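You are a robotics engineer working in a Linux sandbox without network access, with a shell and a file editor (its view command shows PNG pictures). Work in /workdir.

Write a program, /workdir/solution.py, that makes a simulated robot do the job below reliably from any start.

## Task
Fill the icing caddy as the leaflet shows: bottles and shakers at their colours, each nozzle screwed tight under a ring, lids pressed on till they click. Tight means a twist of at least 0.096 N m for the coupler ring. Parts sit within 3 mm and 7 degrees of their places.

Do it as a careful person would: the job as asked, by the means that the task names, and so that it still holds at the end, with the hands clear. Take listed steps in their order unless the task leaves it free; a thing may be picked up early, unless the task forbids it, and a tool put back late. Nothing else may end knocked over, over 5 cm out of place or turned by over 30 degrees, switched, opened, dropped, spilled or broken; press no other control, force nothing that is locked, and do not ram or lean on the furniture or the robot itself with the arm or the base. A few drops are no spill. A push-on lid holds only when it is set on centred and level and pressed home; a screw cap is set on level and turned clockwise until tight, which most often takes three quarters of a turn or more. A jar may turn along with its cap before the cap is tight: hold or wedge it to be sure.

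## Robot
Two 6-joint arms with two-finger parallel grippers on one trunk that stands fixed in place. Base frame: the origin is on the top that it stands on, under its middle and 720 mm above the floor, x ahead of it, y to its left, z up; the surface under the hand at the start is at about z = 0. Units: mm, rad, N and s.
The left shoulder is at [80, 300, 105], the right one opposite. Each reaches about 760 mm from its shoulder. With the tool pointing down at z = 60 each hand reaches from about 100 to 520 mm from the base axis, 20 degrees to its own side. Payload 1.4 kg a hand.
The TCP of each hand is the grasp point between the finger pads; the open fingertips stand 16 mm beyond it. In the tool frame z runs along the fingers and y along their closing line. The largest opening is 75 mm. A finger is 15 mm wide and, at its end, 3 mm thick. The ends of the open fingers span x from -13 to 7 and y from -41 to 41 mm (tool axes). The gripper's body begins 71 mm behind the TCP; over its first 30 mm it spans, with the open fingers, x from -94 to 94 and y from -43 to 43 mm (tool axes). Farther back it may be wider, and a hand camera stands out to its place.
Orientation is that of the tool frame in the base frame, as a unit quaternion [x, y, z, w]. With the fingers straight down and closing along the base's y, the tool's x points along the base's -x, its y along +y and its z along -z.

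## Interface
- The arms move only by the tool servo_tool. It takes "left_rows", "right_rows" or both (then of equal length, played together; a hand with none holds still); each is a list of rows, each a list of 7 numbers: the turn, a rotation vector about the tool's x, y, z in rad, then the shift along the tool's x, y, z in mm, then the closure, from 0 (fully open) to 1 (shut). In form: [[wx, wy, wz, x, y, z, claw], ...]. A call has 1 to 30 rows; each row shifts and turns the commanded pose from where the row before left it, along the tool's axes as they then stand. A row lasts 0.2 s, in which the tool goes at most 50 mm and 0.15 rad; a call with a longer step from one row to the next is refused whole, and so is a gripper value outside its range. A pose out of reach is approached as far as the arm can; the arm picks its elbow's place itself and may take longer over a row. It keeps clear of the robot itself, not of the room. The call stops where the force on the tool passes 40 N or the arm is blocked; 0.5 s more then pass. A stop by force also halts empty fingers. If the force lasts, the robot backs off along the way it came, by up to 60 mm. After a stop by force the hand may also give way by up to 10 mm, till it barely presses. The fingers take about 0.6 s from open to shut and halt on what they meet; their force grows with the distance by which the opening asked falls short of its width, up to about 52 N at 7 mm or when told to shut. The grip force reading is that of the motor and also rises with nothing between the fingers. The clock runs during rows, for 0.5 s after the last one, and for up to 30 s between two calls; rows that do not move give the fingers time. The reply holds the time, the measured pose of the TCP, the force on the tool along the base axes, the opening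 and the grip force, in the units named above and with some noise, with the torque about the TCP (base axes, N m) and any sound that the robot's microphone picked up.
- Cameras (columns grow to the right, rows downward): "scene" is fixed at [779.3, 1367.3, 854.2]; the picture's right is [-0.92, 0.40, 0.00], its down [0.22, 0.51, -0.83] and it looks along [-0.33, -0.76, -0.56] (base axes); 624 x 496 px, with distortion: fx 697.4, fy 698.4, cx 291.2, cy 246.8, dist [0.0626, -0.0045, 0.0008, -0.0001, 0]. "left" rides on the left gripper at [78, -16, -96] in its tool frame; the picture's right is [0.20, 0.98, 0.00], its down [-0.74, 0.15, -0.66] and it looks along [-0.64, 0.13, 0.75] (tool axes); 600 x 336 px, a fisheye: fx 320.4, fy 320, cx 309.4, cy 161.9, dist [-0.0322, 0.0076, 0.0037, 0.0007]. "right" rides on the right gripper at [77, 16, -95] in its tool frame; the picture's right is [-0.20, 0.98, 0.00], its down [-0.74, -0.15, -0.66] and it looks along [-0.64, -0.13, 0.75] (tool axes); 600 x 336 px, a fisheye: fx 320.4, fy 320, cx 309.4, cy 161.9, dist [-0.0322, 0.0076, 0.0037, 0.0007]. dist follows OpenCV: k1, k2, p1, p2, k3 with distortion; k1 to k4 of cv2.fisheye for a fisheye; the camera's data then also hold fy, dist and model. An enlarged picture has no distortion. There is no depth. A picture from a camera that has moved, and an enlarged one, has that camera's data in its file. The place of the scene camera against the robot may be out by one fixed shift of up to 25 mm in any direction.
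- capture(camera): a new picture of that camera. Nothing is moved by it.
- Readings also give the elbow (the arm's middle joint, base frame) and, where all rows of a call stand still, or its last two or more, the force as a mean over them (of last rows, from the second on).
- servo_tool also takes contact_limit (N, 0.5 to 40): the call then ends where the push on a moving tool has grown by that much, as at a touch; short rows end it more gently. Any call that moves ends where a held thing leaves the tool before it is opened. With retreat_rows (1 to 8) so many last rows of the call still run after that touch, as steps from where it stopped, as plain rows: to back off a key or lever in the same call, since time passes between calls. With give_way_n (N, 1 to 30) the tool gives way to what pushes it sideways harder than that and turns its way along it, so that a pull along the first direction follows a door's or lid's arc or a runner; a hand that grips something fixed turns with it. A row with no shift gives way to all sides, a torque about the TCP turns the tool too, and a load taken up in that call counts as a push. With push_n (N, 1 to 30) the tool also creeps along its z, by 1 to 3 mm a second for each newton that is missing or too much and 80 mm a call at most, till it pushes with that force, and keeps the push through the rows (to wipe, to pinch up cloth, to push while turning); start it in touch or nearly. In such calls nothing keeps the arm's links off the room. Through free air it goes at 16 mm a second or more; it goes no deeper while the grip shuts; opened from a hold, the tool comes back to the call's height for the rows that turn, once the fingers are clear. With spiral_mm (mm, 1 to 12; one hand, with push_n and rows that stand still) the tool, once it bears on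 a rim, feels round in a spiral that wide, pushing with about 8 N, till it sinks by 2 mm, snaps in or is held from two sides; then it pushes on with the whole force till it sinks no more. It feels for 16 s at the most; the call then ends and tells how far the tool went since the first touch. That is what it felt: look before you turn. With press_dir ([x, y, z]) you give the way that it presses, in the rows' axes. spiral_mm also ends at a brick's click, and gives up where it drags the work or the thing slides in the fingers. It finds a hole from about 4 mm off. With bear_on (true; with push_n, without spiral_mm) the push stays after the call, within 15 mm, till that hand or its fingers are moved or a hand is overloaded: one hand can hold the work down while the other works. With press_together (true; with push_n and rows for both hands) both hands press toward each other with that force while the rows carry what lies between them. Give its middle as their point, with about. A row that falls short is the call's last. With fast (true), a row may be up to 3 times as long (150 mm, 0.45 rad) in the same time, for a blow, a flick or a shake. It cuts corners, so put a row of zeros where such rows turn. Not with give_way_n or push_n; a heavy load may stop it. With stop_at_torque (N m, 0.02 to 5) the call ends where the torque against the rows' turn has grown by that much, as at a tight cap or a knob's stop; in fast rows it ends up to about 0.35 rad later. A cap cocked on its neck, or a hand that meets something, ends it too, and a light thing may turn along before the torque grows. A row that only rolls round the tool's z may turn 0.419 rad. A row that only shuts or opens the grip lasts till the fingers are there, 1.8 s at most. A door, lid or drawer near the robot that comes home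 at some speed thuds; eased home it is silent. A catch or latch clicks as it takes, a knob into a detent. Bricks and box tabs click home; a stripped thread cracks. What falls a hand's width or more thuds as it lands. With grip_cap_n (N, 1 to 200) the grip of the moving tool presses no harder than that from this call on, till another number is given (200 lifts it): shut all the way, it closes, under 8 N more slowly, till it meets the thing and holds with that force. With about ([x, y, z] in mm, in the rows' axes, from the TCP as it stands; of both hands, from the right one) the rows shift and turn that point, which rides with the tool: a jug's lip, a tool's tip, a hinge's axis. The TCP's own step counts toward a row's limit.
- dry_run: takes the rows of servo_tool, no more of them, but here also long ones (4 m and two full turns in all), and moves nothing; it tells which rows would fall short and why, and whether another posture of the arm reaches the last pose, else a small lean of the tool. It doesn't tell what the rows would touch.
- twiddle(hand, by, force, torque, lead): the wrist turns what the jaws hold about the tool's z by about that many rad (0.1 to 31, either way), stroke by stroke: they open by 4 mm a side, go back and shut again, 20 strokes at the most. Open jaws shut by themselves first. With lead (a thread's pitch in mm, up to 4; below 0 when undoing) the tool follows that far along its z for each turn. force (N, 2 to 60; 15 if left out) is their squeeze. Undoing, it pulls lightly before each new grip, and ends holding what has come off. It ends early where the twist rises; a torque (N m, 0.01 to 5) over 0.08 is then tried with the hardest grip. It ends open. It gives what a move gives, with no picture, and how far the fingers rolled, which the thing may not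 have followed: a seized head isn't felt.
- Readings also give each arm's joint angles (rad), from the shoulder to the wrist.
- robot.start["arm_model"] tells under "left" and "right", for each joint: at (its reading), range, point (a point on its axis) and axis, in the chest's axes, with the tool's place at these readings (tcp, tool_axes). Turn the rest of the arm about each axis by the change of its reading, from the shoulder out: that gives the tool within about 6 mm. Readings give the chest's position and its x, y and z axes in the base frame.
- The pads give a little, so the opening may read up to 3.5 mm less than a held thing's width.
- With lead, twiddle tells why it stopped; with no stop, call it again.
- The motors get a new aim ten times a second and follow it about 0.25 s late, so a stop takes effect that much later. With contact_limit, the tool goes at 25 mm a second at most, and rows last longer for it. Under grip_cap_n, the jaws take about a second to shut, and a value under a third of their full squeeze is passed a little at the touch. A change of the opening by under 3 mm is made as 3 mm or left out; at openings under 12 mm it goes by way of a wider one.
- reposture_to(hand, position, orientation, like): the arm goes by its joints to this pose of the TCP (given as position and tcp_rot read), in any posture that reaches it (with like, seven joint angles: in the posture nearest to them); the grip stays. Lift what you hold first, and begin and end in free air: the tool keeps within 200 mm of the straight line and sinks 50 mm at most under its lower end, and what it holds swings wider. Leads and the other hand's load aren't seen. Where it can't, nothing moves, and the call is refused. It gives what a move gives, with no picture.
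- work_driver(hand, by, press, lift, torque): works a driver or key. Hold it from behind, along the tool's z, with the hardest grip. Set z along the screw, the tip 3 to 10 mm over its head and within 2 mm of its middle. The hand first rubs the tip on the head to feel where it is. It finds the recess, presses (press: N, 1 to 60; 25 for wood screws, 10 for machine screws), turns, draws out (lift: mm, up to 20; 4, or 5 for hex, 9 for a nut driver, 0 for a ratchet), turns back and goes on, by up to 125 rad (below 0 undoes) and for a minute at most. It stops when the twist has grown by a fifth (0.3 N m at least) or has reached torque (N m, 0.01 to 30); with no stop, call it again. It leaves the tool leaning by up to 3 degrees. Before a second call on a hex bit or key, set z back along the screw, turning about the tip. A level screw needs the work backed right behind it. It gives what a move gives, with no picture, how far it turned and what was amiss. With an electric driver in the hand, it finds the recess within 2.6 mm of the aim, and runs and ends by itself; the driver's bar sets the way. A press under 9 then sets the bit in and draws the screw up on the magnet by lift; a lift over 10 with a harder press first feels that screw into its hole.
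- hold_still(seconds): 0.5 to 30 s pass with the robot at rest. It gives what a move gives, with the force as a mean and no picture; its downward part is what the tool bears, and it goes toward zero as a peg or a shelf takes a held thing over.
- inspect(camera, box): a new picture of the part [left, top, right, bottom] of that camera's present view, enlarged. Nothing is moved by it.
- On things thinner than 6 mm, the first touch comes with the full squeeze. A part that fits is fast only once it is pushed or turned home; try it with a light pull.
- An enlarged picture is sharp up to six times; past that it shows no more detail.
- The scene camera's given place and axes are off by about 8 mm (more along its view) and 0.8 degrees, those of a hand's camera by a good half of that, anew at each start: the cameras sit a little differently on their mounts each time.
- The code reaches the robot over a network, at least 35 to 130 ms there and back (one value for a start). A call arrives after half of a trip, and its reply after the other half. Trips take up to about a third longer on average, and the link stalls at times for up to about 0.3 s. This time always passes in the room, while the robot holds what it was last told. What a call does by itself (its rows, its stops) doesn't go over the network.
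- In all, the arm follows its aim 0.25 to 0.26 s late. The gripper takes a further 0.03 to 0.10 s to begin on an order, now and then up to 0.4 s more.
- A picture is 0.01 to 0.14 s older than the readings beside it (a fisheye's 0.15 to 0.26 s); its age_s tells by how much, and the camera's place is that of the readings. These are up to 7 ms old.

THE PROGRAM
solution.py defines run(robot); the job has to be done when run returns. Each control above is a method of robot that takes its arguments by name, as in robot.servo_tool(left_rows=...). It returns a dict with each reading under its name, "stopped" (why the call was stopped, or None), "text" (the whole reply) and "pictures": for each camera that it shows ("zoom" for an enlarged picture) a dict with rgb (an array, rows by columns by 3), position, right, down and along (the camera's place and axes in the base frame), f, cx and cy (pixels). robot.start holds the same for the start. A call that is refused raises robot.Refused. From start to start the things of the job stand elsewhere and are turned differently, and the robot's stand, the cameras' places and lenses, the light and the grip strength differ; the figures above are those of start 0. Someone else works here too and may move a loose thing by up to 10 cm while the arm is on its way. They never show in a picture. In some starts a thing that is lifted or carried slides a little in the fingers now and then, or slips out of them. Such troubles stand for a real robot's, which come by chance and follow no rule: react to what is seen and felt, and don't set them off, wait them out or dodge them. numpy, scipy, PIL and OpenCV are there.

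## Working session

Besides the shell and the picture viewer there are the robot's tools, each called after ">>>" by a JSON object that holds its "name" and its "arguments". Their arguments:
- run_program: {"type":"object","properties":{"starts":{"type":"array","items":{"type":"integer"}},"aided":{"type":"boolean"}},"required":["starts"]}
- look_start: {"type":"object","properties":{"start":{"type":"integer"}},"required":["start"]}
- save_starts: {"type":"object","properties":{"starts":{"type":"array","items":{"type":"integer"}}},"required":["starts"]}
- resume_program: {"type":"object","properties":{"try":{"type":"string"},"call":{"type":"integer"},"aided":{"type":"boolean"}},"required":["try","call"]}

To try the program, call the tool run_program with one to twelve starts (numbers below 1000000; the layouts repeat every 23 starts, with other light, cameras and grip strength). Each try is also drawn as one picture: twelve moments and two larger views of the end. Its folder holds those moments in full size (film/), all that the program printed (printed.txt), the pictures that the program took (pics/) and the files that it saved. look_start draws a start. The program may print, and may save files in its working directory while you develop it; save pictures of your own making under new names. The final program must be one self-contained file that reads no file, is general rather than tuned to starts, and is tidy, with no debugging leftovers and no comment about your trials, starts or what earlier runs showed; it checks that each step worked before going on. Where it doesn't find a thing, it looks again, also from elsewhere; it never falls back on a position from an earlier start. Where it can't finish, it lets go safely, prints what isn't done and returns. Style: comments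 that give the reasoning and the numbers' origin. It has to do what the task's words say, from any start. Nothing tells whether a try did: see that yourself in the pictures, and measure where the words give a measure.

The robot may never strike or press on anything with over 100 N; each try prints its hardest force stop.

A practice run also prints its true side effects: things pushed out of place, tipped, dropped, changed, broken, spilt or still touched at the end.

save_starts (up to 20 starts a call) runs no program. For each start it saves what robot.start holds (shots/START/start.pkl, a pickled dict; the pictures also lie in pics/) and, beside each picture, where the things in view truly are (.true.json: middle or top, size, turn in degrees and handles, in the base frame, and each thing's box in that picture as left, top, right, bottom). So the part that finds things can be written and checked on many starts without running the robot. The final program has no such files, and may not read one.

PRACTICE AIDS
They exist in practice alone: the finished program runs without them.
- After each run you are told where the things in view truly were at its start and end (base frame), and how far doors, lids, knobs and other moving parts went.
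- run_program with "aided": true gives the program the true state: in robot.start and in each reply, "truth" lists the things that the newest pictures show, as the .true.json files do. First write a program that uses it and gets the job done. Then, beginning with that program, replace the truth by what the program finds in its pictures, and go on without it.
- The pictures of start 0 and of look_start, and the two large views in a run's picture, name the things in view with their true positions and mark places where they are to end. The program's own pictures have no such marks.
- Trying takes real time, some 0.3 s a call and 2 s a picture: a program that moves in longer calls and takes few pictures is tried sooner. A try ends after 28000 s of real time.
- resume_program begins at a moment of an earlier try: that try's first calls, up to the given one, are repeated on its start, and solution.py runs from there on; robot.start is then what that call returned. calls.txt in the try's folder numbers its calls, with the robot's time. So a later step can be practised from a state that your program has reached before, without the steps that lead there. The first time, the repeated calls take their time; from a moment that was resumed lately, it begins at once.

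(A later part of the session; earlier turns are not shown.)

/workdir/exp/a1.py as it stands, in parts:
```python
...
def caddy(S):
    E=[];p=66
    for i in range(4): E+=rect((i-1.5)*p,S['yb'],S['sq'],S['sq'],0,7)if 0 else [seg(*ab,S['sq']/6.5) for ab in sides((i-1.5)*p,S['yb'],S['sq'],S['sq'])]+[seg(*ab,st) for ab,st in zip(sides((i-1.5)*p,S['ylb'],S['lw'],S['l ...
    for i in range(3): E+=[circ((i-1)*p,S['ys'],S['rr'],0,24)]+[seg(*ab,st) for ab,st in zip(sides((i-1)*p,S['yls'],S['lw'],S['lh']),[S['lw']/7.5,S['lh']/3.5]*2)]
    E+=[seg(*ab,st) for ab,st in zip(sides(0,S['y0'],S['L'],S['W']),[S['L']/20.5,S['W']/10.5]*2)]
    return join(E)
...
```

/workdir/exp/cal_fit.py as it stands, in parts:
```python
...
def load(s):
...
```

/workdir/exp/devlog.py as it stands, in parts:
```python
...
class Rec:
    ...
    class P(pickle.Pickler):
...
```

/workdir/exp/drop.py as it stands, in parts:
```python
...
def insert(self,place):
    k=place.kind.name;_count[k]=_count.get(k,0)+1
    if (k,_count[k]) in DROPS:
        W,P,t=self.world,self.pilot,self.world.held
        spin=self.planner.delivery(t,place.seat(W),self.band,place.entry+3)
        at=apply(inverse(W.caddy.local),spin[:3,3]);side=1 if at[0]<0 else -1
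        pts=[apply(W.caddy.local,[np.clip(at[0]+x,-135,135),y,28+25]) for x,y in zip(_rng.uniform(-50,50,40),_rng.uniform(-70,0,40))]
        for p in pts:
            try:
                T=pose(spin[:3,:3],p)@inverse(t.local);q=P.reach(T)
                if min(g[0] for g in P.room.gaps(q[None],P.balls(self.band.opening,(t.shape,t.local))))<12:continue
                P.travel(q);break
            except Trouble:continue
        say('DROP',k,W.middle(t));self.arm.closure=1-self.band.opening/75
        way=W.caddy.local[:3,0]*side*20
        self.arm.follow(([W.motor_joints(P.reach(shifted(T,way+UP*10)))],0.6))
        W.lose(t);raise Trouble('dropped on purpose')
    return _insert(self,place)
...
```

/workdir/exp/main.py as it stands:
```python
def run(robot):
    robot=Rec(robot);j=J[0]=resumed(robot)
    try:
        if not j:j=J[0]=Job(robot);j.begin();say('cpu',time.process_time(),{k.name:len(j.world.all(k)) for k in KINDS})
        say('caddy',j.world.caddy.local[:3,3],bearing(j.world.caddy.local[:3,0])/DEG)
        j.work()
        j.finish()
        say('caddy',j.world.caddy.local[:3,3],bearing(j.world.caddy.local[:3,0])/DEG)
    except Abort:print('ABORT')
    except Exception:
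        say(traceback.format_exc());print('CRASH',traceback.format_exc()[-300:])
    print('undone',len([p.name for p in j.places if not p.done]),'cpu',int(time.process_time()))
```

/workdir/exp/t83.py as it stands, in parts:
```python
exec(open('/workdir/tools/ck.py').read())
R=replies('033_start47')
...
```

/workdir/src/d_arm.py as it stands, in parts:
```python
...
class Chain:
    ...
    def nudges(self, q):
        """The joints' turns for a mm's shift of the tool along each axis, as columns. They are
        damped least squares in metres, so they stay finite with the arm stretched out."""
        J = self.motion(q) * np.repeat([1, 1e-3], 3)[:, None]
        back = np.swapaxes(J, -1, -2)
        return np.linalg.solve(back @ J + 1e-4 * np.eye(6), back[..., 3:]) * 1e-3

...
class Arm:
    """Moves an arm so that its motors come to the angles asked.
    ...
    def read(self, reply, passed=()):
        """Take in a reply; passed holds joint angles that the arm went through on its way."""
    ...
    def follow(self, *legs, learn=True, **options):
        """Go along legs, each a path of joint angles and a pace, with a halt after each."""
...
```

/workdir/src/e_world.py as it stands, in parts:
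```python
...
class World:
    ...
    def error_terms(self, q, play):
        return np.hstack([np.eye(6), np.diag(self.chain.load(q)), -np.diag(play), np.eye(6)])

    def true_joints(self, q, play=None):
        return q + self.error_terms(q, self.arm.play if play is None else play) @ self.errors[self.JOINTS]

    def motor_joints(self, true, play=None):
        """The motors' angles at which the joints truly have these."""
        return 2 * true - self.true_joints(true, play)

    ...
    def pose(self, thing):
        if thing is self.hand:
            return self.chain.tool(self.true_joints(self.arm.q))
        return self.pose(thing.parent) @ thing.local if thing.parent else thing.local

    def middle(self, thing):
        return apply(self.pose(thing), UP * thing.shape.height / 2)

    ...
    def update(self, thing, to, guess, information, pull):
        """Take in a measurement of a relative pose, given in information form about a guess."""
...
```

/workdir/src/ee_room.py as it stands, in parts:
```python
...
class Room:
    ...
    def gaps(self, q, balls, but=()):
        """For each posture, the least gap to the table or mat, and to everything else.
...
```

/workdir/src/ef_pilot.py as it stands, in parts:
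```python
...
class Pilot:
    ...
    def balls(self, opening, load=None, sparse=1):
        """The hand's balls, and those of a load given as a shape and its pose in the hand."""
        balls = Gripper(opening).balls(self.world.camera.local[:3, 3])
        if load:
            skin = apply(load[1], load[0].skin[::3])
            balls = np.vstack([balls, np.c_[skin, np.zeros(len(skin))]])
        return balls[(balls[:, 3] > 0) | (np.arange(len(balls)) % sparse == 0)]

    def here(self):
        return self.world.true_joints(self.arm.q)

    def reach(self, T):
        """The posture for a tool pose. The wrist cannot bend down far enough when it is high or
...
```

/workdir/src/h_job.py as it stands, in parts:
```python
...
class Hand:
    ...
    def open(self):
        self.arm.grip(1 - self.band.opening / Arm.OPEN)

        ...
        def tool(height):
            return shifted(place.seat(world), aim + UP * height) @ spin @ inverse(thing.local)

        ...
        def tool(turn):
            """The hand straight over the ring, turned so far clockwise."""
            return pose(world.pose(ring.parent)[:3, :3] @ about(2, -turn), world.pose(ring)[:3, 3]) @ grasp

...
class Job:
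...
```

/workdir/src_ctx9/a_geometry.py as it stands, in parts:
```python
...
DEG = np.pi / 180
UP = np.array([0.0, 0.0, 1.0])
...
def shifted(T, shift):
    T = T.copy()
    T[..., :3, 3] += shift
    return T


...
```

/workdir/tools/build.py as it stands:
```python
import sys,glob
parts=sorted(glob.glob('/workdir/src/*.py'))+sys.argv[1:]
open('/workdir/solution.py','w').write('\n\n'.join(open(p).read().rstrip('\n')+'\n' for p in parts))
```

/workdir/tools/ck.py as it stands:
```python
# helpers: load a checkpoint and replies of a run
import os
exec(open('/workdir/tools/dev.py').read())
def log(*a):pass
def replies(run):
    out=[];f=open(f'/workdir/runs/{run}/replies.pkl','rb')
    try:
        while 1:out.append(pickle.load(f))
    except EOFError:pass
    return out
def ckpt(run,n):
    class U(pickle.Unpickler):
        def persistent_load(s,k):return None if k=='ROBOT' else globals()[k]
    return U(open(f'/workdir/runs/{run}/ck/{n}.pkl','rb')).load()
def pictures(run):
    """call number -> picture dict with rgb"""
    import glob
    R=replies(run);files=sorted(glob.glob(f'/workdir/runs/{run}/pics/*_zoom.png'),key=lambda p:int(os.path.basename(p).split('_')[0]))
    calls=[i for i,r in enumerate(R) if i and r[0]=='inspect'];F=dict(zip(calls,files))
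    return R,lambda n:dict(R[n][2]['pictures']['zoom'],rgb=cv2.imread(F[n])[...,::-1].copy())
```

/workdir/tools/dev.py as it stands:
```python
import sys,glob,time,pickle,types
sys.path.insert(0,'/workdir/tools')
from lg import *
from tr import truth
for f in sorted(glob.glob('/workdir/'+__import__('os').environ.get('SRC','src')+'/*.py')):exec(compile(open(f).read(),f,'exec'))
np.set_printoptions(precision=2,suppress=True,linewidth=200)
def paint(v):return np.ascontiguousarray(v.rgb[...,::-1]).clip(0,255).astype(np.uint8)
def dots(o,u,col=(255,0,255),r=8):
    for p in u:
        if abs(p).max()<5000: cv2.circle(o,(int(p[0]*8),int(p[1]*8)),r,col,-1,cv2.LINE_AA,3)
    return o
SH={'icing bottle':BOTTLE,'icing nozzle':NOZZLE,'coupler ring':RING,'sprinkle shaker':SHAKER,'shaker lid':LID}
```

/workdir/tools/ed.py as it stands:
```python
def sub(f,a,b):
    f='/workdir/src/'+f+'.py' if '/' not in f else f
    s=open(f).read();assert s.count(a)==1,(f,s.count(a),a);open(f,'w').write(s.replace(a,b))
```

```bash
cd /workdir && export OPENBLAS_NUM_THREADS=1 SRC=src_ctx9; (timeout 500 python3 exp/cal_fit.py 60 "[dict(mode='lin',verbose=1)]" & timeout 500 python3 exp/cal_fit.py 58 "[dict(mode='lin',verbose=1)]"; wait) 2>&1 | tail; python3 - <<'EOF'
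import pickle
for r in ('037_start60','037_start64','037_start1','033_start58','033_start47'):
    s=pickle.load(open(f'/workdir/runs/{r}/replies.pkl','rb'));print(r,s['left_position'],s['left_tcp_rot'],s['right_position'])
EOF
grep errors runs/037_start60/log.txt | head -2 | sed -E 's/ +/ /g'
```

```text
60 lin 0.01 tilt ecc 0 cost 812 n 1380 [0.88 0.59 0.44 2.36] off [-0.41  0.88  0.46  4.43 -1.62  2.83] bend [ 0.03 -0.01  0.33  1.62] tilt [ 0.03 -1.62] S [19.31 -3.74 -3.01]
   play [ 0.18  0.05 -0.01  0.02  0.08  0.03] ecc [ 0. -0. -0.  0. -0. -0.  0.  0. -0. -0. -0. -0.] mount [-0.11  0.08  0.03 -0.05 -0.22  0.16]
58 lin 0.01 tilt ecc 0 cost 1302 n 1338 [9.41 1.08 0.49 2.54] off [ 0.49  0.39  0.46 -5.59  1.76  0.36] bend [ 0.05 -0.04  0.35  1.03] tilt [ 0.06 -1.2 ] S [-22.87   1.33   3.1 ]
   play [ 0.17 -0.01 -0.04  0.02  0.08  0.04] ecc [ 0.  0.  0.  0.  0. -0. -0.  0. -0.  0. -0. -0.] mount [-0.05  0.07  0.03 -0.16 -0.26 -0.06]
037_start60 [185.6, 627.2, 96.6] [-0.01, 1.0, -0.003, -0.008] [388.8, -219.1, 121.8]
037_start64 [188.6, 630.9, 107.8] [-0.009, 1.0, 0.004, -0.003] [387.7, -220.7, 122.8]
037_start1 [399.1, 292.7, 112.1] [-0.004, 1.0, -0.009, -0.003] [388.3, -220.0, 120.9]
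033_start58 [184.6, 625.5, 118.1] [-0.01, 1.0, 0.003, -0.003] [388.4, -220.2, 121.6]
033_start47 [399.1, 292.9, 111.9] [-0.003, 1.0, -0.008, -0.003] [388.4, -219.9, 121.0]
67 errors [0.36, 0.94, -0.6, 4.88, -1.64, 2.95, 0.0, 0.04, 0.04, 0.25, 1.4, 0.0] [ 0.3 -1.3] [13.5 8.4 -4.1] sd [2.9 2.8 3.1] lag [-1.2 0.3 -0.3 -5.8 1.1 1.5] off [ 2.2 5.6 -8.1 12.9 2.3 5.2]
84 errors [0.38, 0.95, -0.67, 4.93, -1.59, 3.0, 0.0, 0.05, 0.03, 0.22, 1.37, 0.0] [ 0.3 -1.3] [13.8 8.2 -4.5] sd [2.4 2.6 3. ] lag [-0.4 5.8 8.1 1.9 -0.8 -0.2] off [-1.1 0.6 -5.9 0.8 -1.9 -0.2]
```

```bash
cd /workdir && cat > /tmp/e4.py <<'EOF'
import sys;sys.path.insert(0,'/workdir/tools')
from ed import sub
sub('e_world','''        self.errors, self.P = np.r_[self.EXPECTED, 0, 0, 0], np.diag(np.r_[self.SPREADS, 50, 50, 50] ** 2)
''','''        # The shift undoes, but for some millimetres, what the rest does to the TCP straight ahead.
        mix = np.vstack([np.eye(len(self.EXPECTED)), -self.effects(self.USUAL, np.zeros(6))[3:]])
        self.errors, self.P = mix @ self.EXPECTED, mix * self.SPREADS ** 2 @ mix.T
        self.P[self.SHIFT, self.SHIFT] += 3 ** 2 * np.eye(3)
''')
sub('e_world','''        # Though the tool is degrees off, its tip is within some millimetres of the reading.
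        self.update(self.hand, None, arm.tool, np.diag([0, 0, 0, 1, 1, 1]) / 3 ** 2, np.zeros(6))
''','')
sub('e_world','''        """A thing's pose in another's frame or the base frame, and how it depends on the states."""
        B, JB = self.pose(thing), self.sensitivity(thing)
        A, JA = (self.pose(to), self.sensitivity(to)) if to else (np.eye(4), 0 * JB)
''','''        """A thing's pose in another's frame, and how it depends on the states."""
        A, B, JA, JB = self.pose(to), self.pose(thing), self.sensitivity(to), self.sensitivity(thing)
''')
sub('e_world','''slice(24, 26), slice(26, 29)
''','''slice(24, 26), slice(26, 29)
    USUAL = np.array([0, 0.44, 1.34, 1.37, 0, 0])  # a posture with the tool down, straight ahead
''')
sub('e_world','''        usual = np.array([0, 0.5, 1.3, 1.3, 0, 0])
''','')
sub('e_world','''self.true_joints(usual, 0 * usual) + usual''','''self.true_joints(self.USUAL, np.zeros(6)) + self.USUAL''')
sub('e_world','''    def sensitivity(self, thing):
''','''    def effects(self, q, play):
        """The tool's step for each of the joints' errors, and for the tilt."""
        axes = np.eye(3)[:2]
        tilting = np.c_[axes, np.cross(axes, self.chain.tool(q)[:3, 3] - self.chain.base)].T
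        return np.hstack([self.chain.motion(q) @ self.error_terms(q, play), tilting])

    def sensitivity(self, thing):
''')
sub('e_world','''            arm, axes = self.arm, np.eye(3)[:2]
            motion = self.chain.motion(self.true_joints(arm.q))
            J[:, self.JOINTS] = motion @ self.error_terms(arm.q, arm.play)
            J[:, self.TILT] = np.c_[axes, np.cross(axes, self.pose(thing)[:3, 3] - self.chain.base)].T
            J[:, self.SHIFT] = motion @ arm.chain.nudges(arm.reading)
''','''            arm, true = self.arm, self.true_joints(self.arm.q)
            J[:, :self.TILT.stop] = self.effects(true, arm.play)
            J[:, self.SHIFT] = self.chain.motion(true) @ arm.chain.nudges(arm.reading)
''')
EOF
python3 /tmp/e4.py; cat > exp/t84.py <<'EOF'
exec(open('/workdir/tools/ck.py').read())
R=replies('033_start47')
class Rb:start=R[0];Refused=Exception
j=Job(Rb);W=j.world
print(W.errors[26:],np.sqrt(np.diag(W.P))[26:29])
for off,bend,tilt,S in (([-0.41,0.88,0.46,4.43,-1.62,2.83],[0,0.03,-0.01,0.33,1.62,0],[0.03,-1.62],[19.31,-3.74,-3.01]),([0.49,0.39,0.46,-5.59,1.76,0.36],[0,0.05,-0.04,0.35,1.03,0],[0.06,-1.2],[-22.87,1.33,3.1])):
    e=np.r_[off,bend,[0]*12,tilt]*DEG
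    print(-W.effects(W.USUAL,np.zeros(6))[3:]@e,S)
EOF
unset SRC; OPENBLAS_NUM_THREADS=1 python3 exp/t84.py
```

```text
[2.78 0.   0.08] [12.84  8.66 12.95]
[20.34 -4.45 -5.12] [19.31, -3.74, -3.01]
[-22.31   1.95   2.48] [-22.87, 1.33, 3.1]
```

```bash
cd /workdir && python3 - <<'EOF'
import sys;sys.path.insert(0,'/workdir/tools')
from ed import sub
sub('/workdir/exp/drop.py','''W.middle(t));self.arm.closure=1-self.band.opening/75
        way=W.caddy.local[:3,0]*side*20
        self.arm.follow(([W.motor_joints(P.reach(shifted(T,way+UP*10)))],0.6))
''','''W.middle(t));arm=self.arm;n=[0]
        def row(step,closure):
            n[0]+=1;return Arm.row(arm,step,closure if n[0]<3 else 1-self.band.opening/75)
        for far,up in ((70,10),(70,40),(40,60),(20,60),(0,30)):
            try:q=P.reach(shifted(T,W.caddy.local[:3,0]*side*far+UP*up))
            except Trouble:continue
            if min(g.min() for g in P.room.gaps(np.linspace(P.here(),q,5),P.balls(self.band.opening)))>8:break
        arm.row=row;arm.follow(([W.motor_joints(q)],0.6));del arm.row;arm.closure=1-self.band.opening/75
''')
EOF
cat > exp/cfg.py <<'EOF'
DROPLIST={69:[('bottle',2),('nozzle',1),('shaker',1)],79:[('bottle',1),('ring',1),('lid',1)],91:[('bottle',3),('shaker',2),('nozzle',2)],71:[('bottle',1),('lid',2),('ring',2)],73:[('bottle',4),('shaker',1),('lid',1)]}
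MAXT[0]=8
EOF
python3 tools/build.py exp/devlog.py exp/cfg.py exp/drop.py exp/main.py; python3 tools/lint.py
```

```text
Traceback (most recent call last):
  File "/workdir/tools/lint.py", line 4, in <module>
    code=compile(src,'s','exec');exec(code,G)
                                 ~~~~^^^^^^^^
  File "s", line 2401, in <module>
ValueError: invalid literal for int() with base 10: '/tmp/lint'
```

>>> {"name": "run_program", "arguments": {"starts": [47,58,59,60,57,61,69,79,91,71,73,89]}}

```text
start 47: the program ran to its end; ended at 1762 s after 941 calls; force stops 0; side effects: none; picture: runs/038_start47/film.png
truly, at the start (base frame, mm): sprinkle shaker middle [620.0, 528.0, 32.0], turned -82.0 degrees; icing bottle middle [496.0, 334.0, 49.0], turned 37.0 degrees; icing nozzle middle [406.0, 314.0, 22.0], turned 42.0 degrees; icing bottle middle [681.0, 315.0, 49.0], turned -100.0 degrees; icing nozzle middle [271.0, 354.0, 16.0], turned -169.0 degrees; icing bottle middle [636.0, 453.0, 49.0], turned -87.0 degrees; icing nozzle middle [223.0, 222.0, 22.0], turned -70.0 degrees; icing bottle middle [718.0, 400.0, 49.0], turned -135.0 degrees; icing nozzle middle [223.0, 166.0, 22.0], turned -135.0 degrees; sprinkle shaker middle [507.0, 577.0, 16.0], turned 43.0 degrees; sprinkle shaker middle [444.0, 395.0, 32.0], turned 51.0 degrees; coupler ring middle [209.0, 53.0, 14.0], turned -135.0 degrees; coupler ring middle [159.0, 4.0, 14.0], turned -135.0 degrees; coupler ring middle [174.0, 193.0, 11.0], turned -53.0 degrees; coupler ring middle [122.0, 81.0, 14.0], turned 40.0 degrees; shaker lid middle [258.0, 4.0, 13.0], turned -135.0 degrees
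truly, at the end (base frame, mm): sprinkle shaker middle [353.0, 162.0, 38.0], turned -59.0 degrees; icing bottle middle [467.0, 185.0, 55.0], turned -47.0 degrees; icing nozzle middle [376.0, 94.0, 106.0], turned -81.0 degrees; icing bottle middle [421.0, 139.0, 55.0], turned -46.0 degrees; icing nozzle middle [466.0, 185.0, 106.0], turned -173.0 degrees; icing bottle middle [376.0, 94.0, 55.0], turned -45.0 degrees; icing nozzle middle [330.0, 49.0, 106.0], turned -47.0 degrees; icing bottle middle [330.0, 49.0, 55.0], turned 135.0 degrees; icing nozzle middle [421.0, 139.0, 106.0], turned -88.0 degrees; sprinkle shaker middle [398.0, 207.0, 38.0], turned 23.0 degrees; sprinkle shaker middle [307.0, 117.0, 38.0], turned 83.0 degrees; coupler ring middle [421.0, 139.0, 88.0], turned -110.0 degrees; coupler ring middle [467.0, 185.0, 88.0], turned -91.0 degrees; coupler ring middle [330.0, 49.0, 88.0], turned -3.0 degrees; coupler ring middle [376.0, 94.0, 88.0], turned -173.0 degrees; shaker lid middle [353.0, 162.0, 63.0], turned -20.0 degrees
undone 0 cpu 73

start 58: the program ran to its end; ended at 2167 s after 1282 calls; force stops 0; side effects: none; picture: runs/038_start58/film.png
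truly, at the start (base frame, mm): sprinkle shaker middle [585.0, 567.0, 32.0], turned -39.0 degrees; icing bottle middle [534.0, 368.0, 49.0], turned -161.0 degrees; icing nozzle middle [376.0, 363.0, 22.0], turned -158.0 degrees; icing bottle middle [658.0, 339.0, 49.0], turned -135.0 degrees; icing nozzle middle [255.0, 350.0, 16.0], turned 18.0 degrees; icing bottle middle [660.0, 433.0, 49.0], turned 177.0 degrees; icing nozzle middle [235.0, 220.0, 22.0], turned -97.0 degrees; icing bottle middle [718.0, 400.0, 49.0], turned -135.0 degrees; icing nozzle middle [197.0, 129.0, 22.0], turned -54.0 degrees; sprinkle shaker middle [441.0, 625.0, 26.0], turned -22.0 degrees; sprinkle shaker middle [447.0, 414.0, 32.0], turned 77.0 degrees; coupler ring middle [209.0, 53.0, 14.0], turned -135.0 degrees; coupler ring middle [159.0, 4.0, 14.0], turned -135.0 degrees; coupler ring middle [118.0, 130.0, 11.0], turned -42.0 degrees; coupler ring middle [110.0, 53.0, 14.0], turned -135.0 degrees; shaker lid middle [258.0, 4.0, 13.0], turned -135.0 degrees
truly, at the end (base frame, mm): sprinkle shaker middle [354.0, 162.0, 38.0], turned -81.0 degrees; icing bottle middle [467.0, 186.0, 55.0], turned 135.0 degrees; icing nozzle middle [376.0, 95.0, 106.0], turned 151.0 degrees; icing bottle middle [421.0, 140.0, 55.0], turned -136.0 degrees; icing nozzle middle [421.0, 139.0, 106.0], turned 37.0 degrees; icing bottle middle [376.0, 95.0, 55.0], turned 45.0 degrees; icing nozzle middle [331.0, 50.0, 106.0], turned -146.0 degrees; icing bottle middle [331.0, 50.0, 55.0], turned -45.0 degrees; icing nozzle middle [468.0, 186.0, 106.0], turned -20.0 degrees; sprinkle shaker middle [399.0, 208.0, 38.0], turned -84.0 degrees; sprinkle shaker middle [308.0, 117.0, 38.0], turned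 36.0 degrees; coupler ring middle [467.0, 186.0, 88.0], turned -115.0 degrees; coupler ring middle [421.0, 140.0, 88.0], turned -87.0 degrees; coupler ring middle [331.0, 50.0, 88.0], turned 176.0 degrees; coupler ring middle [376.0, 95.0, 88.0], turned -16.0 degrees; shaker lid middle [354.0, 162.0, 63.0], turned 0.0 degrees
a bottle slipped out of the fingers
undone 0 cpu 90

start 59: the program ran to its end; ended at 1630 s after 945 calls; force stops 0; side effects: none; picture: runs/038_start59/film.png
truly, at the start (base frame, mm): sprinkle shaker middle [609.0, 624.0, 26.0], turned 117.0 degrees; icing bottle middle [564.0, 416.0, 49.0], turned 180.0 degrees; icing nozzle middle [384.0, 332.0, 22.0], turned -132.0 degrees; icing bottle middle [689.0, 315.0, 49.0], turned -102.0 degrees; icing nozzle middle [261.0, 285.0, 16.0], turned 4.0 degrees; icing bottle middle [642.0, 472.0, 49.0], turned -36.0 degrees; icing nozzle middle [265.0, 209.0, 22.0], turned -135.0 degrees; icing bottle middle [716.0, 431.0, 49.0], turned -76.0 degrees; icing nozzle middle [141.0, 250.0, 16.0], turned 5.0 degrees; sprinkle shaker middle [549.0, 531.0, 32.0], turned 155.0 degrees; sprinkle shaker middle [491.0, 392.0, 32.0], turned 68.0 degrees; coupler ring middle [209.0, 53.0, 14.0], turned -135.0 degrees; coupler ring middle [176.0, 8.0, 14.0], turned -45.0 degrees; coupler ring middle [197.0, 112.0, 14.0], turned 39.0 degrees; coupler ring middle [121.0, 143.0, 11.0], turned -81.0 degrees; shaker lid middle [278.0, 1.0, 13.0], turned -19.0 degrees
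truly, at the end (base frame, mm): sprinkle shaker middle [354.0, 163.0, 38.0], turned 30.0 degrees; icing bottle middle [467.0, 186.0, 55.0], turned 134.0 degrees; icing nozzle middle [467.0, 186.0, 106.0], turned -144.0 degrees; icing bottle middle [689.0, 315.0, 49.0], turned -102.0 degrees; icing nozzle middle [330.0, 49.0, 106.0], turned 3.0 degrees; icing bottle middle [376.0, 94.0, 55.0], turned -135.0 degrees; icing nozzle middle [376.0, 93.0, 106.0], turned -123.0 degrees; icing bottle middle [330.0, 49.0, 55.0], turned -135.0 degrees; icing nozzle middle [141.0, 250.0, 16.0], turned 5.0 degrees; sprinkle shaker middle [308.0, 118.0, 38.0], turned 129.0 degrees; sprinkle shaker middle [399.0, 208.0, 38.0], turned 37.0 degrees; coupler ring middle [376.0, 94.0, 88.0], turned -120.0 degrees; coupler ring middle [467.0, 186.0, 88.0], turned 27.0 degrees; coupler ring middle [330.0, 49.0, 88.0], turned 9.0 degrees; coupler ring middle [121.0, 144.0, 11.0], turned -80.0 degrees; shaker lid middle [354.0, 163.0, 63.0], turned 80.0 degrees
no bottle is to be found within reach
no bottle is to be found within reach
undone 3 cpu 68

start 60: the program ran to its end; ended at 1861 s after 1002 calls; force stops 0; side effects: none; picture: runs/038_start60/film.png
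truly, at the start (base frame, mm): sprinkle shaker middle [548.0, 616.0, 16.0], turned -130.0 degrees; icing bottle middle [597.0, 400.0, 49.0], turned -135.0 degrees; icing nozzle middle [392.0, 305.0, 22.0], turned 158.0 degrees; icing bottle middle [697.0, 300.0, 49.0], turned 11.0 degrees; icing nozzle middle [340.0, 286.0, 22.0], turned 54.0 degrees; icing bottle middle [658.0, 460.0, 49.0], turned -135.0 degrees; icing nozzle middle [137.0, 226.0, 16.0], turned 82.0 degrees; icing bottle middle [684.0, 406.0, 49.0], turned 138.0 degrees; icing nozzle middle [145.0, 202.0, 8.0], turned 38.0 degrees; sprinkle shaker middle [533.0, 513.0, 32.0], turned -134.0 degrees; sprinkle shaker middle [475.0, 356.0, 32.0], turned -79.0 degrees; coupler ring middle [209.0, 53.0, 14.0], turned -135.0 degrees; coupler ring middle [133.0, -11.0, 14.0], turned 68.0 degrees; coupler ring middle [182.0, 105.0, 14.0], turned -30.0 degrees; coupler ring middle [60.0, 148.0, 8.0], turned 47.0 degrees; shaker lid middle [258.0, 4.0, 13.0], turned -135.0 degrees
truly, at the end (base frame, mm): sprinkle shaker middle [353.0, 162.0, 38.0], turned 142.0 degrees; icing bottle middle [467.0, 185.0, 55.0], turned 133.0 degrees; icing nozzle middle [421.0, 139.0, 106.0], turned 84.0 degrees; icing bottle middle [421.0, 139.0, 55.0], turned -46.0 degrees; icing nozzle middle [467.0, 185.0, 106.0], turned 23.0 degrees; icing bottle middle [376.0, 94.0, 55.0], turned 136.0 degrees; icing nozzle middle [375.0, 94.0, 106.0], turned -52.0 degrees; icing bottle middle [331.0, 49.0, 55.0], turned 44.0 degrees; icing nozzle middle [331.0, 49.0, 106.0], turned 170.0 degrees; sprinkle shaker middle [307.0, 118.0, 38.0], turned 9.0 degrees; sprinkle shaker middle [398.0, 207.0, 38.0], turned -16.0 degrees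; coupler ring middle [467.0, 185.0, 88.0], turned -106.0 degrees; coupler ring middle [376.0, 94.0, 88.0], turned 176.0 degrees; coupler ring middle [421.0, 139.0, 88.0], turned 27.0 degrees; coupler ring middle [331.0, 49.0, 88.0], turned 107.0 degrees; shaker lid middle [353.0, 162.0, 63.0], turned 15.0 degrees
undone 0 cpu 77

start 57: the program ran to its end; ended at 1793 s after 939 calls; force stops 0; side effects: none; picture: runs/038_start57/film.png
truly, at the start (base frame, mm): sprinkle shaker middle [529.0, 618.0, 26.0], turned -74.0 degrees; icing bottle middle [537.0, 382.0, 49.0], turned -31.0 degrees; icing nozzle middle [435.0, 351.0, 22.0], turned 4.0 degrees; icing bottle middle [668.0, 347.0, 49.0], turned -124.0 degrees; icing nozzle middle [288.0, 287.0, 22.0], turned 120.0 degrees; icing bottle middle [675.0, 489.0, 49.0], turned -4.0 degrees; icing nozzle middle [210.0, 302.0, 16.0], turned 9.0 degrees; icing bottle middle [732.0, 449.0, 49.0], turned -127.0 degrees; icing nozzle middle [223.0, 166.0, 22.0], turned -135.0 degrees; sprinkle shaker middle [576.0, 476.0, 32.0], turned 131.0 degrees; sprinkle shaker middle [421.0, 537.0, 26.0], turned -72.0 degrees; coupler ring middle [200.0, 36.0, 14.0], turned -135.0 degrees; coupler ring middle [159.0, 4.0, 14.0], turned -135.0 degrees; coupler ring middle [124.0, 130.0, 13.0], turned 42.0 degrees; coupler ring middle [110.0, 32.0, 14.0], turned -29.0 degrees; shaker lid middle [258.0, 4.0, 13.0], turned -135.0 degrees
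truly, at the end (base frame, mm): sprinkle shaker middle [353.0, 162.0, 38.0], turned -67.0 degrees; icing bottle middle [467.0, 186.0, 55.0], turned -45.0 degrees; icing nozzle middle [467.0, 186.0, 106.0], turned -23.0 degrees; icing bottle middle [421.0, 139.0, 55.0], turned 134.0 degrees; icing nozzle middle [375.0, 94.0, 106.0], turned 80.0 degrees; icing bottle middle [376.0, 94.0, 55.0], turned -45.0 degrees; icing nozzle middle [330.0, 49.0, 106.0], turned 87.0 degrees; icing bottle middle [330.0, 49.0, 55.0], turned 135.0 degrees; icing nozzle middle [421.0, 139.0, 106.0], turned -98.0 degrees; sprinkle shaker middle [398.0, 207.0, 38.0], turned -50.0 degrees; sprinkle shaker middle [308.0, 117.0, 38.0], turned -12.0 degrees; coupler ring middle [467.0, 186.0, 88.0], turned -29.0 degrees; coupler ring middle [421.0, 139.0, 88.0], turned -101.0 degrees; coupler ring middle [330.0, 49.0, 88.0], turned -94.0 degrees; coupler ring middle [376.0, 94.0, 88.0], turned -141.0 degrees; shaker lid middle [353.0, 162.0, 63.0], turned 0.0 degrees
undone 0 cpu 70

start 61: the program ran to its end; ended at 1516 s after 819 calls; force stops 0; side effects: none; picture: runs/038_start61/film.png
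truly, at the start (base frame, mm): sprinkle shaker middle [530.0, 579.0, 32.0], turned -98.0 degrees; icing bottle middle [512.0, 419.0, 49.0], turned 4.0 degrees; icing nozzle middle [365.0, 383.0, 22.0], turned -105.0 degrees; icing bottle middle [622.0, 375.0, 49.0], turned -135.0 degrees; icing nozzle middle [248.0, 282.0, 22.0], turned -107.0 degrees; icing bottle middle [554.0, 508.0, 49.0], turned -135.0 degrees; icing nozzle middle [230.0, 244.0, 22.0], turned -135.0 degrees; icing bottle middle [682.0, 435.0, 49.0], turned -135.0 degrees; icing nozzle middle [177.0, 226.0, 22.0], turned 171.0 degrees; sprinkle shaker middle [453.0, 619.0, 26.0], turned 165.0 degrees; sprinkle shaker middle [324.0, 498.0, 26.0], turned 178.0 degrees; coupler ring middle [171.0, 69.0, 14.0], turned -35.0 degrees; coupler ring middle [118.0, 16.0, 14.0], turned 95.0 degrees; coupler ring middle [136.0, 168.0, 14.0], turned 11.0 degrees; coupler ring middle [101.0, 86.0, 14.0], turned -55.0 degrees; shaker lid middle [235.0, 13.0, 13.0], turned -60.0 degrees
truly, at the end (base frame, mm): sprinkle shaker middle [317.0, 198.0, 38.0], turned 163.0 degrees; icing bottle middle [431.0, 219.0, 55.0], turned -45.0 degrees; icing nozzle middle [432.0, 219.0, 106.0], turned -132.0 degrees; icing bottle middle [386.0, 174.0, 55.0], turned -44.0 degrees; icing nozzle middle [386.0, 175.0, 106.0], turned 155.0 degrees; icing bottle middle [340.0, 129.0, 55.0], turned 135.0 degrees; icing nozzle middle [340.0, 129.0, 106.0], turned 127.0 degrees; icing bottle middle [295.0, 84.0, 55.0], turned 135.0 degrees; icing nozzle middle [295.0, 83.0, 106.0], turned 106.0 degrees; sprinkle shaker middle [363.0, 242.0, 38.0], turned 111.0 degrees; sprinkle shaker middle [272.0, 153.0, 38.0], turned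 -172.0 degrees; coupler ring middle [431.0, 219.0, 88.0], turned 14.0 degrees; coupler ring middle [340.0, 129.0, 88.0], turned 110.0 degrees; coupler ring middle [386.0, 174.0, 88.0], turned 148.0 degrees; coupler ring middle [295.0, 84.0, 88.0], turned 18.0 degrees; shaker lid middle [363.0, 242.0, 63.0], turned 30.0 degrees
undone 0 cpu 60

start 69: the program ran to its end; ended at 1913 s after 1031 calls; force stops 0; side effects: none; picture: runs/038_start69/film.png
truly, at the start (base frame, mm): sprinkle shaker middle [423.0, 673.0, 26.0], turned 99.0 degrees; icing bottle middle [587.0, 429.0, 49.0], turned -18.0 degrees; icing nozzle middle [267.0, 379.0, 16.0], turned 74.0 degrees; icing bottle middle [658.0, 339.0, 49.0], turned -135.0 degrees; icing nozzle middle [160.0, 235.0, 16.0], turned 90.0 degrees; icing bottle middle [634.0, 520.0, 49.0], turned 33.0 degrees; icing nozzle middle [270.0, 233.0, 22.0], turned 160.0 degrees; icing bottle middle [718.0, 400.0, 49.0], turned -135.0 degrees; icing nozzle middle [194.0, 252.0, 8.0], turned -135.0 degrees; sprinkle shaker middle [556.0, 485.0, 32.0], turned 55.0 degrees; sprinkle shaker middle [411.0, 409.0, 32.0], turned -151.0 degrees; coupler ring middle [209.0, 53.0, 14.0], turned -135.0 degrees; coupler ring middle [159.0, 4.0, 14.0], turned -135.0 degrees; coupler ring middle [139.0, 110.0, 14.0], turned 178.0 degrees; coupler ring middle [97.0, 43.0, 14.0], turned -42.0 degrees; shaker lid middle [258.0, 4.0, 13.0], turned -135.0 degrees
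truly, at the end (base frame, mm): sprinkle shaker middle [353.0, 163.0, 38.0], turned -138.0 degrees; icing bottle middle [467.0, 185.0, 55.0], turned -45.0 degrees; icing nozzle middle [467.0, 185.0, 106.0], turned 63.0 degrees; icing bottle middle [421.0, 139.0, 55.0], turned 134.0 degrees; icing nozzle middle [421.0, 139.0, 106.0], turned -46.0 degrees; icing bottle middle [376.0, 94.0, 55.0], turned -47.0 degrees; icing nozzle middle [376.0, 94.0, 106.0], turned 27.0 degrees; icing bottle middle [331.0, 49.0, 55.0], turned 133.0 degrees; icing nozzle middle [331.0, 50.0, 106.0], turned 26.0 degrees; sprinkle shaker middle [398.0, 207.0, 38.0], turned -162.0 degrees; sprinkle shaker middle [308.0, 118.0, 38.0], turned -75.0 degrees; coupler ring middle [467.0, 185.0, 88.0], turned -105.0 degrees; coupler ring middle [421.0, 139.0, 88.0], turned -115.0 degrees; coupler ring middle [376.0, 94.0, 88.0], turned -79.0 degrees; coupler ring middle [331.0, 49.0, 88.0], turned -179.0 degrees; shaker lid middle [353.0, 163.0, 63.0], turned -5.0 degrees
dropped on purpose
dropped on purpose
dropped on purpose
the shaker cannot be put there as it is held
a shaker is no longer where it was
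undone 0 cpu 93

start 79: the program ran to its end; ended at 1740 s after 925 calls; force stops 0; side effects: none; picture: runs/038_start79/film.png
truly, at the start (base frame, mm): sprinkle shaker middle [106.0, -72.0, 26.0], turned 19.0 degrees; icing bottle middle [290.0, -145.0, 49.0], turned -90.0 degrees; icing nozzle middle [137.0, -318.0, 19.0], turned -100.0 degrees; icing bottle middle [396.0, -147.0, 49.0], turned 82.0 degrees; icing nozzle middle [130.0, -426.0, 16.0], turned 31.0 degrees; icing bottle middle [290.0, -60.0, 49.0], turned -90.0 degrees; icing nozzle middle [113.0, -539.0, 8.0], turned 94.0 degrees; icing bottle middle [375.0, -60.0, 49.0], turned -90.0 degrees; icing nozzle middle [72.0, -547.0, 16.0], turned 6.0 degrees; sprinkle shaker middle [205.0, -100.0, 32.0], turned -90.0 degrees; sprinkle shaker middle [163.0, -166.0, 32.0], turned -123.0 degrees; coupler ring middle [260.0, -665.0, 14.0], turned -90.0 degrees; coupler ring middle [260.0, -735.0, 14.0], turned -90.0 degrees; coupler ring middle [137.0, -684.0, 11.0], turned -27.0 degrees; coupler ring middle [190.0, -735.0, 14.0], turned -90.0 degrees; shaker lid middle [330.0, -665.0, 13.0], turned -90.0 degrees
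truly, at the end (base frame, mm): sprinkle shaker middle [284.0, -484.0, 38.0], turned -146.0 degrees; icing bottle middle [349.0, -389.0, 55.0], turned -2.0 degrees; icing nozzle middle [349.0, -582.0, 106.0], turned -31.0 degrees; icing bottle middle [349.0, -453.0, 55.0], turned 88.0 degrees; icing nozzle middle [348.0, -453.0, 106.0], turned 56.0 degrees; icing bottle middle [349.0, -517.0, 55.0], turned 179.0 degrees; icing nozzle middle [349.0, -517.0, 106.0], turned -96.0 degrees; icing bottle middle [349.0, -582.0, 55.0], turned 179.0 degrees; icing nozzle middle [349.0, -389.0, 106.0], turned 58.0 degrees; sprinkle shaker middle [284.0, -421.0, 38.0], turned 124.0 degrees; sprinkle shaker middle [285.0, -548.0, 38.0], turned 127.0 degrees; coupler ring middle [349.0, -582.0, 88.0], turned -50.0 degrees; coupler ring middle [349.0, -517.0, 88.0], turned -51.0 degrees; coupler ring middle [349.0, -453.0, 88.0], turned -46.0 degrees; coupler ring middle [349.0, -389.0, 88.0], turned -32.0 degrees; shaker lid middle [285.0, -548.0, 63.0], turned -120.0 degrees
dropped on purpose
no bottle is to be found within reach
a nozzle is no longer where it was
dropped on purpose
dropped on purpose
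undone 0 cpu 101

start 91: the program ran to its end; ended at 2263 s after 1319 calls; force stops 0; side effects: icing shaker2 is still touched; picture: runs/038_start91/film.png
truly, at the start (base frame, mm): sprinkle shaker middle [663.0, 535.0, 32.0], turned 23.0 degrees; icing bottle middle [512.0, 349.0, 49.0], turned 103.0 degrees; icing nozzle middle [437.0, 311.0, 22.0], turned 180.0 degrees; icing bottle middle [658.0, 339.0, 49.0], turned -135.0 degrees; icing nozzle middle [199.0, 327.0, 16.0], turned -150.0 degrees; icing bottle middle [662.0, 426.0, 49.0], turned 55.0 degrees; icing nozzle middle [200.0, 253.0, 8.0], turned 6.0 degrees; icing bottle middle [718.0, 400.0, 49.0], turned -135.0 degrees; icing nozzle middle [169.0, 252.0, 16.0], turned -103.0 degrees; sprinkle shaker middle [562.0, 483.0, 32.0], turned -57.0 degrees; sprinkle shaker middle [274.0, 520.0, 26.0], turned -121.0 degrees; coupler ring middle [229.0, 49.0, 14.0], turned -96.0 degrees; coupler ring middle [148.0, -8.0, 14.0], turned -104.0 degrees; coupler ring middle [196.0, 141.0, 14.0], turned 52.0 degrees; coupler ring middle [66.0, 90.0, 11.0], turned 136.0 degrees; shaker lid middle [258.0, 4.0, 13.0], turned -135.0 degrees
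truly, at the end (base frame, mm): sprinkle shaker middle [350.0, 164.0, 76.0], turned -111.0 degrees; icing bottle middle [468.0, 183.0, 55.0], turned 45.0 degrees; icing nozzle middle [468.0, 183.0, 106.0], turned 121.0 degrees; icing bottle middle [422.0, 139.0, 55.0], turned 134.0 degrees; icing nozzle middle [358.0, 161.0, 30.0], turned 105.0 degrees; icing bottle middle [377.0, 93.0, 55.0], turned -135.0 degrees; icing nozzle middle [377.0, 93.0, 106.0], turned -34.0 degrees; icing bottle middle [332.0, 50.0, 55.0], turned 135.0 degrees; icing nozzle middle [422.0, 139.0, 106.0], turned -147.0 degrees; sprinkle shaker middle [400.0, 207.0, 38.0], turned 161.0 degrees; sprinkle shaker middle [308.0, 117.0, 38.0], turned -115.0 degrees; coupler ring middle [422.0, 139.0, 88.0], turned -33.0 degrees; coupler ring middle [377.0, 93.0, 88.0], turned -91.0 degrees; coupler ring middle [468.0, 183.0, 88.0], turned 113.0 degrees; coupler ring middle [66.0, 90.0, 10.0], turned 136.0 degrees; shaker lid middle [258.0, 3.0, 13.0], turned -135.0 degrees
a bottle slipped out of the fingers
dropped on purpose
dropped on purpose
no nozzle is to be found within reach
no nozzle is to be found within reach
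a ring is no longer where it was
dropped on purpose
the purple shaker does not go in
the purple shaker does not go in
ABORT
undone 6 cpu 203

start 71: the program ran to its end; ended at 1806 s after 950 calls; force stops 0; side effects: none; picture: runs/038_start71/film.png
truly, at the start (base frame, mm): icing bottle middle [290.0, -145.0, 49.0], turned -90.0 degrees; icing nozzle middle [139.0, -336.0, 19.0], turned -51.0 degrees; icing bottle middle [394.0, -134.0, 49.0], turned -47.0 degrees; icing nozzle middle [138.0, -468.0, 19.0], turned -156.0 degrees; icing bottle middle [290.0, -60.0, 49.0], turned -90.0 degrees; icing nozzle middle [218.0, -524.0, 22.0], turned 13.0 degrees; icing bottle middle [362.0, -30.0, 49.0], turned -145.0 degrees; icing nozzle middle [111.0, -574.0, 8.0], turned -94.0 degrees; sprinkle shaker middle [229.0, -89.0, 32.0], turned -156.0 degrees; sprinkle shaker middle [182.0, -265.0, 32.0], turned 169.0 degrees; coupler ring middle [260.0, -665.0, 14.0], turned -90.0 degrees; coupler ring middle [260.0, -735.0, 14.0], turned -90.0 degrees; coupler ring middle [163.0, -662.0, 14.0], turned -94.0 degrees; coupler ring middle [45.0, -623.0, 8.0], turned 88.0 degrees; shaker lid middle [330.0, -665.0, 13.0], turned -90.0 degrees; shaker lid middle [330.0, -735.0, 13.0], turned -90.0 degrees
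truly, at the end (base frame, mm): sprinkle shaker middle [285.0, -484.0, 38.0], turned 24.0 degrees; icing bottle middle [349.0, -390.0, 55.0], turned -90.0 degrees; icing nozzle middle [348.0, -582.0, 106.0], turned 42.0 degrees; icing bottle middle [348.0, -454.0, 55.0], turned 180.0 degrees; icing nozzle middle [348.0, -454.0, 106.0], turned -158.0 degrees; icing bottle middle [349.0, -517.0, 55.0], turned 89.0 degrees; icing nozzle middle [349.0, -390.0, 106.0], turned 164.0 degrees; icing bottle middle [348.0, -582.0, 55.0], turned 90.0 degrees; icing nozzle middle [349.0, -517.0, 106.0], turned 29.0 degrees; sprinkle shaker middle [285.0, -420.0, 38.0], turned 56.0 degrees; sprinkle shaker middle [284.0, -549.0, 38.0], turned 105.0 degrees; coupler ring middle [348.0, -582.0, 88.0], turned -12.0 degrees; coupler ring middle [348.0, -454.0, 88.0], turned -26.0 degrees; coupler ring middle [349.0, -517.0, 88.0], turned -26.0 degrees; coupler ring middle [349.0, -390.0, 88.0], turned 157.0 degrees; shaker lid middle [285.0, -420.0, 63.0], turned -45.0 degrees
dropped on purpose
dropped on purpose
dropped on purpose
undone 0 cpu 108

start 73: the program ran to its end; ended at 2668 s after 1445 calls; force stops 0; side effects: icing lid2 is still touched; icing lid2 does not stay where it was left; picture: runs/038_start73/film.png
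truly, at the start (base frame, mm): sprinkle shaker middle [581.0, 574.0, 32.0], turned 136.0 degrees; icing bottle middle [591.0, 485.0, 49.0], turned 171.0 degrees; icing nozzle middle [263.0, 447.0, 16.0], turned -53.0 degrees; icing bottle middle [658.0, 410.0, 49.0], turned -135.0 degrees; icing nozzle middle [185.0, 360.0, 16.0], turned 102.0 degrees; icing bottle middle [663.0, 553.0, 49.0], turned 113.0 degrees; icing nozzle middle [133.0, 332.0, 16.0], turned 118.0 degrees; icing bottle middle [718.0, 470.0, 49.0], turned -135.0 degrees; icing nozzle middle [159.0, 226.0, 22.0], turned -76.0 degrees; sprinkle shaker middle [473.0, 664.0, 26.0], turned 131.0 degrees; sprinkle shaker middle [505.0, 489.0, 32.0], turned -161.0 degrees; coupler ring middle [209.0, 124.0, 14.0], turned -135.0 degrees; coupler ring middle [159.0, 74.0, 14.0], turned -135.0 degrees; coupler ring middle [161.0, 151.0, 14.0], turned 50.0 degrees; coupler ring middle [110.0, 124.0, 14.0], turned -135.0 degrees; shaker lid middle [258.0, 74.0, 13.0], turned -135.0 degrees
truly, at the end (base frame, mm): sprinkle shaker middle [400.0, 378.0, 38.0], turned 99.0 degrees; icing bottle middle [515.0, 395.0, 55.0], turned 131.0 degrees; icing nozzle middle [515.0, 395.0, 106.0], turned -95.0 degrees; icing bottle middle [467.0, 352.0, 55.0], turned -139.0 degrees; icing nozzle middle [467.0, 352.0, 106.0], turned 13.0 degrees; icing bottle middle [418.0, 313.0, 57.0], turned 42.0 degrees; icing nozzle middle [372.0, 266.0, 106.0], turned 132.0 degrees; icing bottle middle [372.0, 266.0, 55.0], turned 132.0 degrees; icing nozzle middle [415.0, 318.0, 108.0], turned -8.0 degrees; sprinkle shaker middle [353.0, 336.0, 38.0], turned 66.0 degrees; sprinkle shaker middle [448.0, 422.0, 38.0], turned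 178.0 degrees; coupler ring middle [467.0, 352.0, 88.0], turned -111.0 degrees; coupler ring middle [515.0, 395.0, 88.0], turned -55.0 degrees; coupler ring middle [416.0, 316.0, 90.0], turned -30.0 degrees; coupler ring middle [372.0, 266.0, 88.0], turned 97.0 degrees; shaker lid middle [448.0, 422.0, 63.0], turned -53.0 degrees
dropped on purpose
a nozzle is no longer where it was
dropped on purpose
dropped on purpose
a nozzle has left its place
no nozzle is to be found within reach
a bottle has left its place
a bottle is no longer where it was
a bottle is no longer where it was
no bottle is to be found within reach
the arm met something on its way
ABORT
undone 5 cpu 285

start 89: the program ran to its end; ended at 31 s after 15 calls; force stops 0; side effects: none; picture: runs/038_start89/film.png
truly, at the start (base frame, mm): sprinkle shaker middle [776.0, 185.0, 26.0], turned -135.0 degrees; icing bottle middle [689.0, -18.0, 49.0], turned 102.0 degrees; icing nozzle middle [487.0, 189.0, 16.0], turned 23.0 degrees; icing bottle middle [705.0, -125.0, 49.0], turned 180.0 degrees; icing bottle middle [788.0, -28.0, 49.0], turned -114.0 degrees; icing nozzle middle [336.0, 165.0, 16.0], turned 128.0 degrees; icing bottle middle [780.0, -109.0, 49.0], turned -105.0 degrees; icing nozzle middle [214.0, 188.0, 16.0], turned 31.0 degrees; sprinkle shaker middle [774.0, 82.0, 32.0], turned -87.0 degrees; sprinkle shaker middle [618.0, 268.0, 26.0], turned 38.0 degrees; coupler ring middle [115.0, -10.0, 14.0], turned -180.0 degrees; shaker lid middle [185.0, -80.0, 13.0], turned -180.0 degrees; shaker lid middle [110.0, -98.0, 13.0], turned 28.0 degrees; shaker lid middle [198.0, -141.0, 13.0], turned -64.0 degrees; icing caddy middle [365.0, -65.0, 20.0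], turned -180.0 degrees; icing caddy kit board middle [470.0, -50.0, 3.0], turned -180.0 degrees
truly, at the end (base frame, mm): sprinkle shaker middle [776.0, 185.0, 26.0], turned -135.0 degrees; icing bottle middle [689.0, -18.0, 49.0], turned 102.0 degrees; icing nozzle middle [487.0, 189.0, 16.0], turned 23.0 degrees; icing bottle middle [705.0, -125.0, 49.0], turned 180.0 degrees; icing bottle middle [788.0, -28.0, 49.0], turned -114.0 degrees; icing nozzle middle [336.0, 165.0, 16.0], turned 128.0 degrees; icing bottle middle [780.0, -109.0, 49.0], turned -105.0 degrees; icing nozzle middle [214.0, 188.0, 16.0], turned 31.0 degrees; sprinkle shaker middle [774.0, 82.0, 32.0], turned -87.0 degrees; sprinkle shaker middle [618.0, 268.0, 26.0], turned 38.0 degrees; coupler ring middle [185.0, -10.0, 14.0], turned -180.0 degrees; coupler ring middle [115.0, -10.0, 14.0], turned -180.0 degrees; coupler ring middle [135.0, 110.0, 11.0], turned -4.0 degrees; coupler ring middle [115.0, 60.0, 14.0], turned -180.0 degrees; shaker lid middle [185.0, -80.0, 13.0], turned -180.0 degrees; shaker lid middle [110.0, -98.0, 13.0], turned 28.0 degrees
CRASH                     ~~~~~~~^^
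  File "solution.py", line 2191, in begin
    self.eyes.find_caddy(self.lookouts())
    ~~~~~~~~~~~~~~~~~~~~^^^^^^^^^^^^^^^^^
  File "solution.py", line 1456, in find_caddy
    raise Trouble("the caddy is not to be seen")
<run_path>.Trouble: the caddy is not to be seen

undone 18 cpu 4
```

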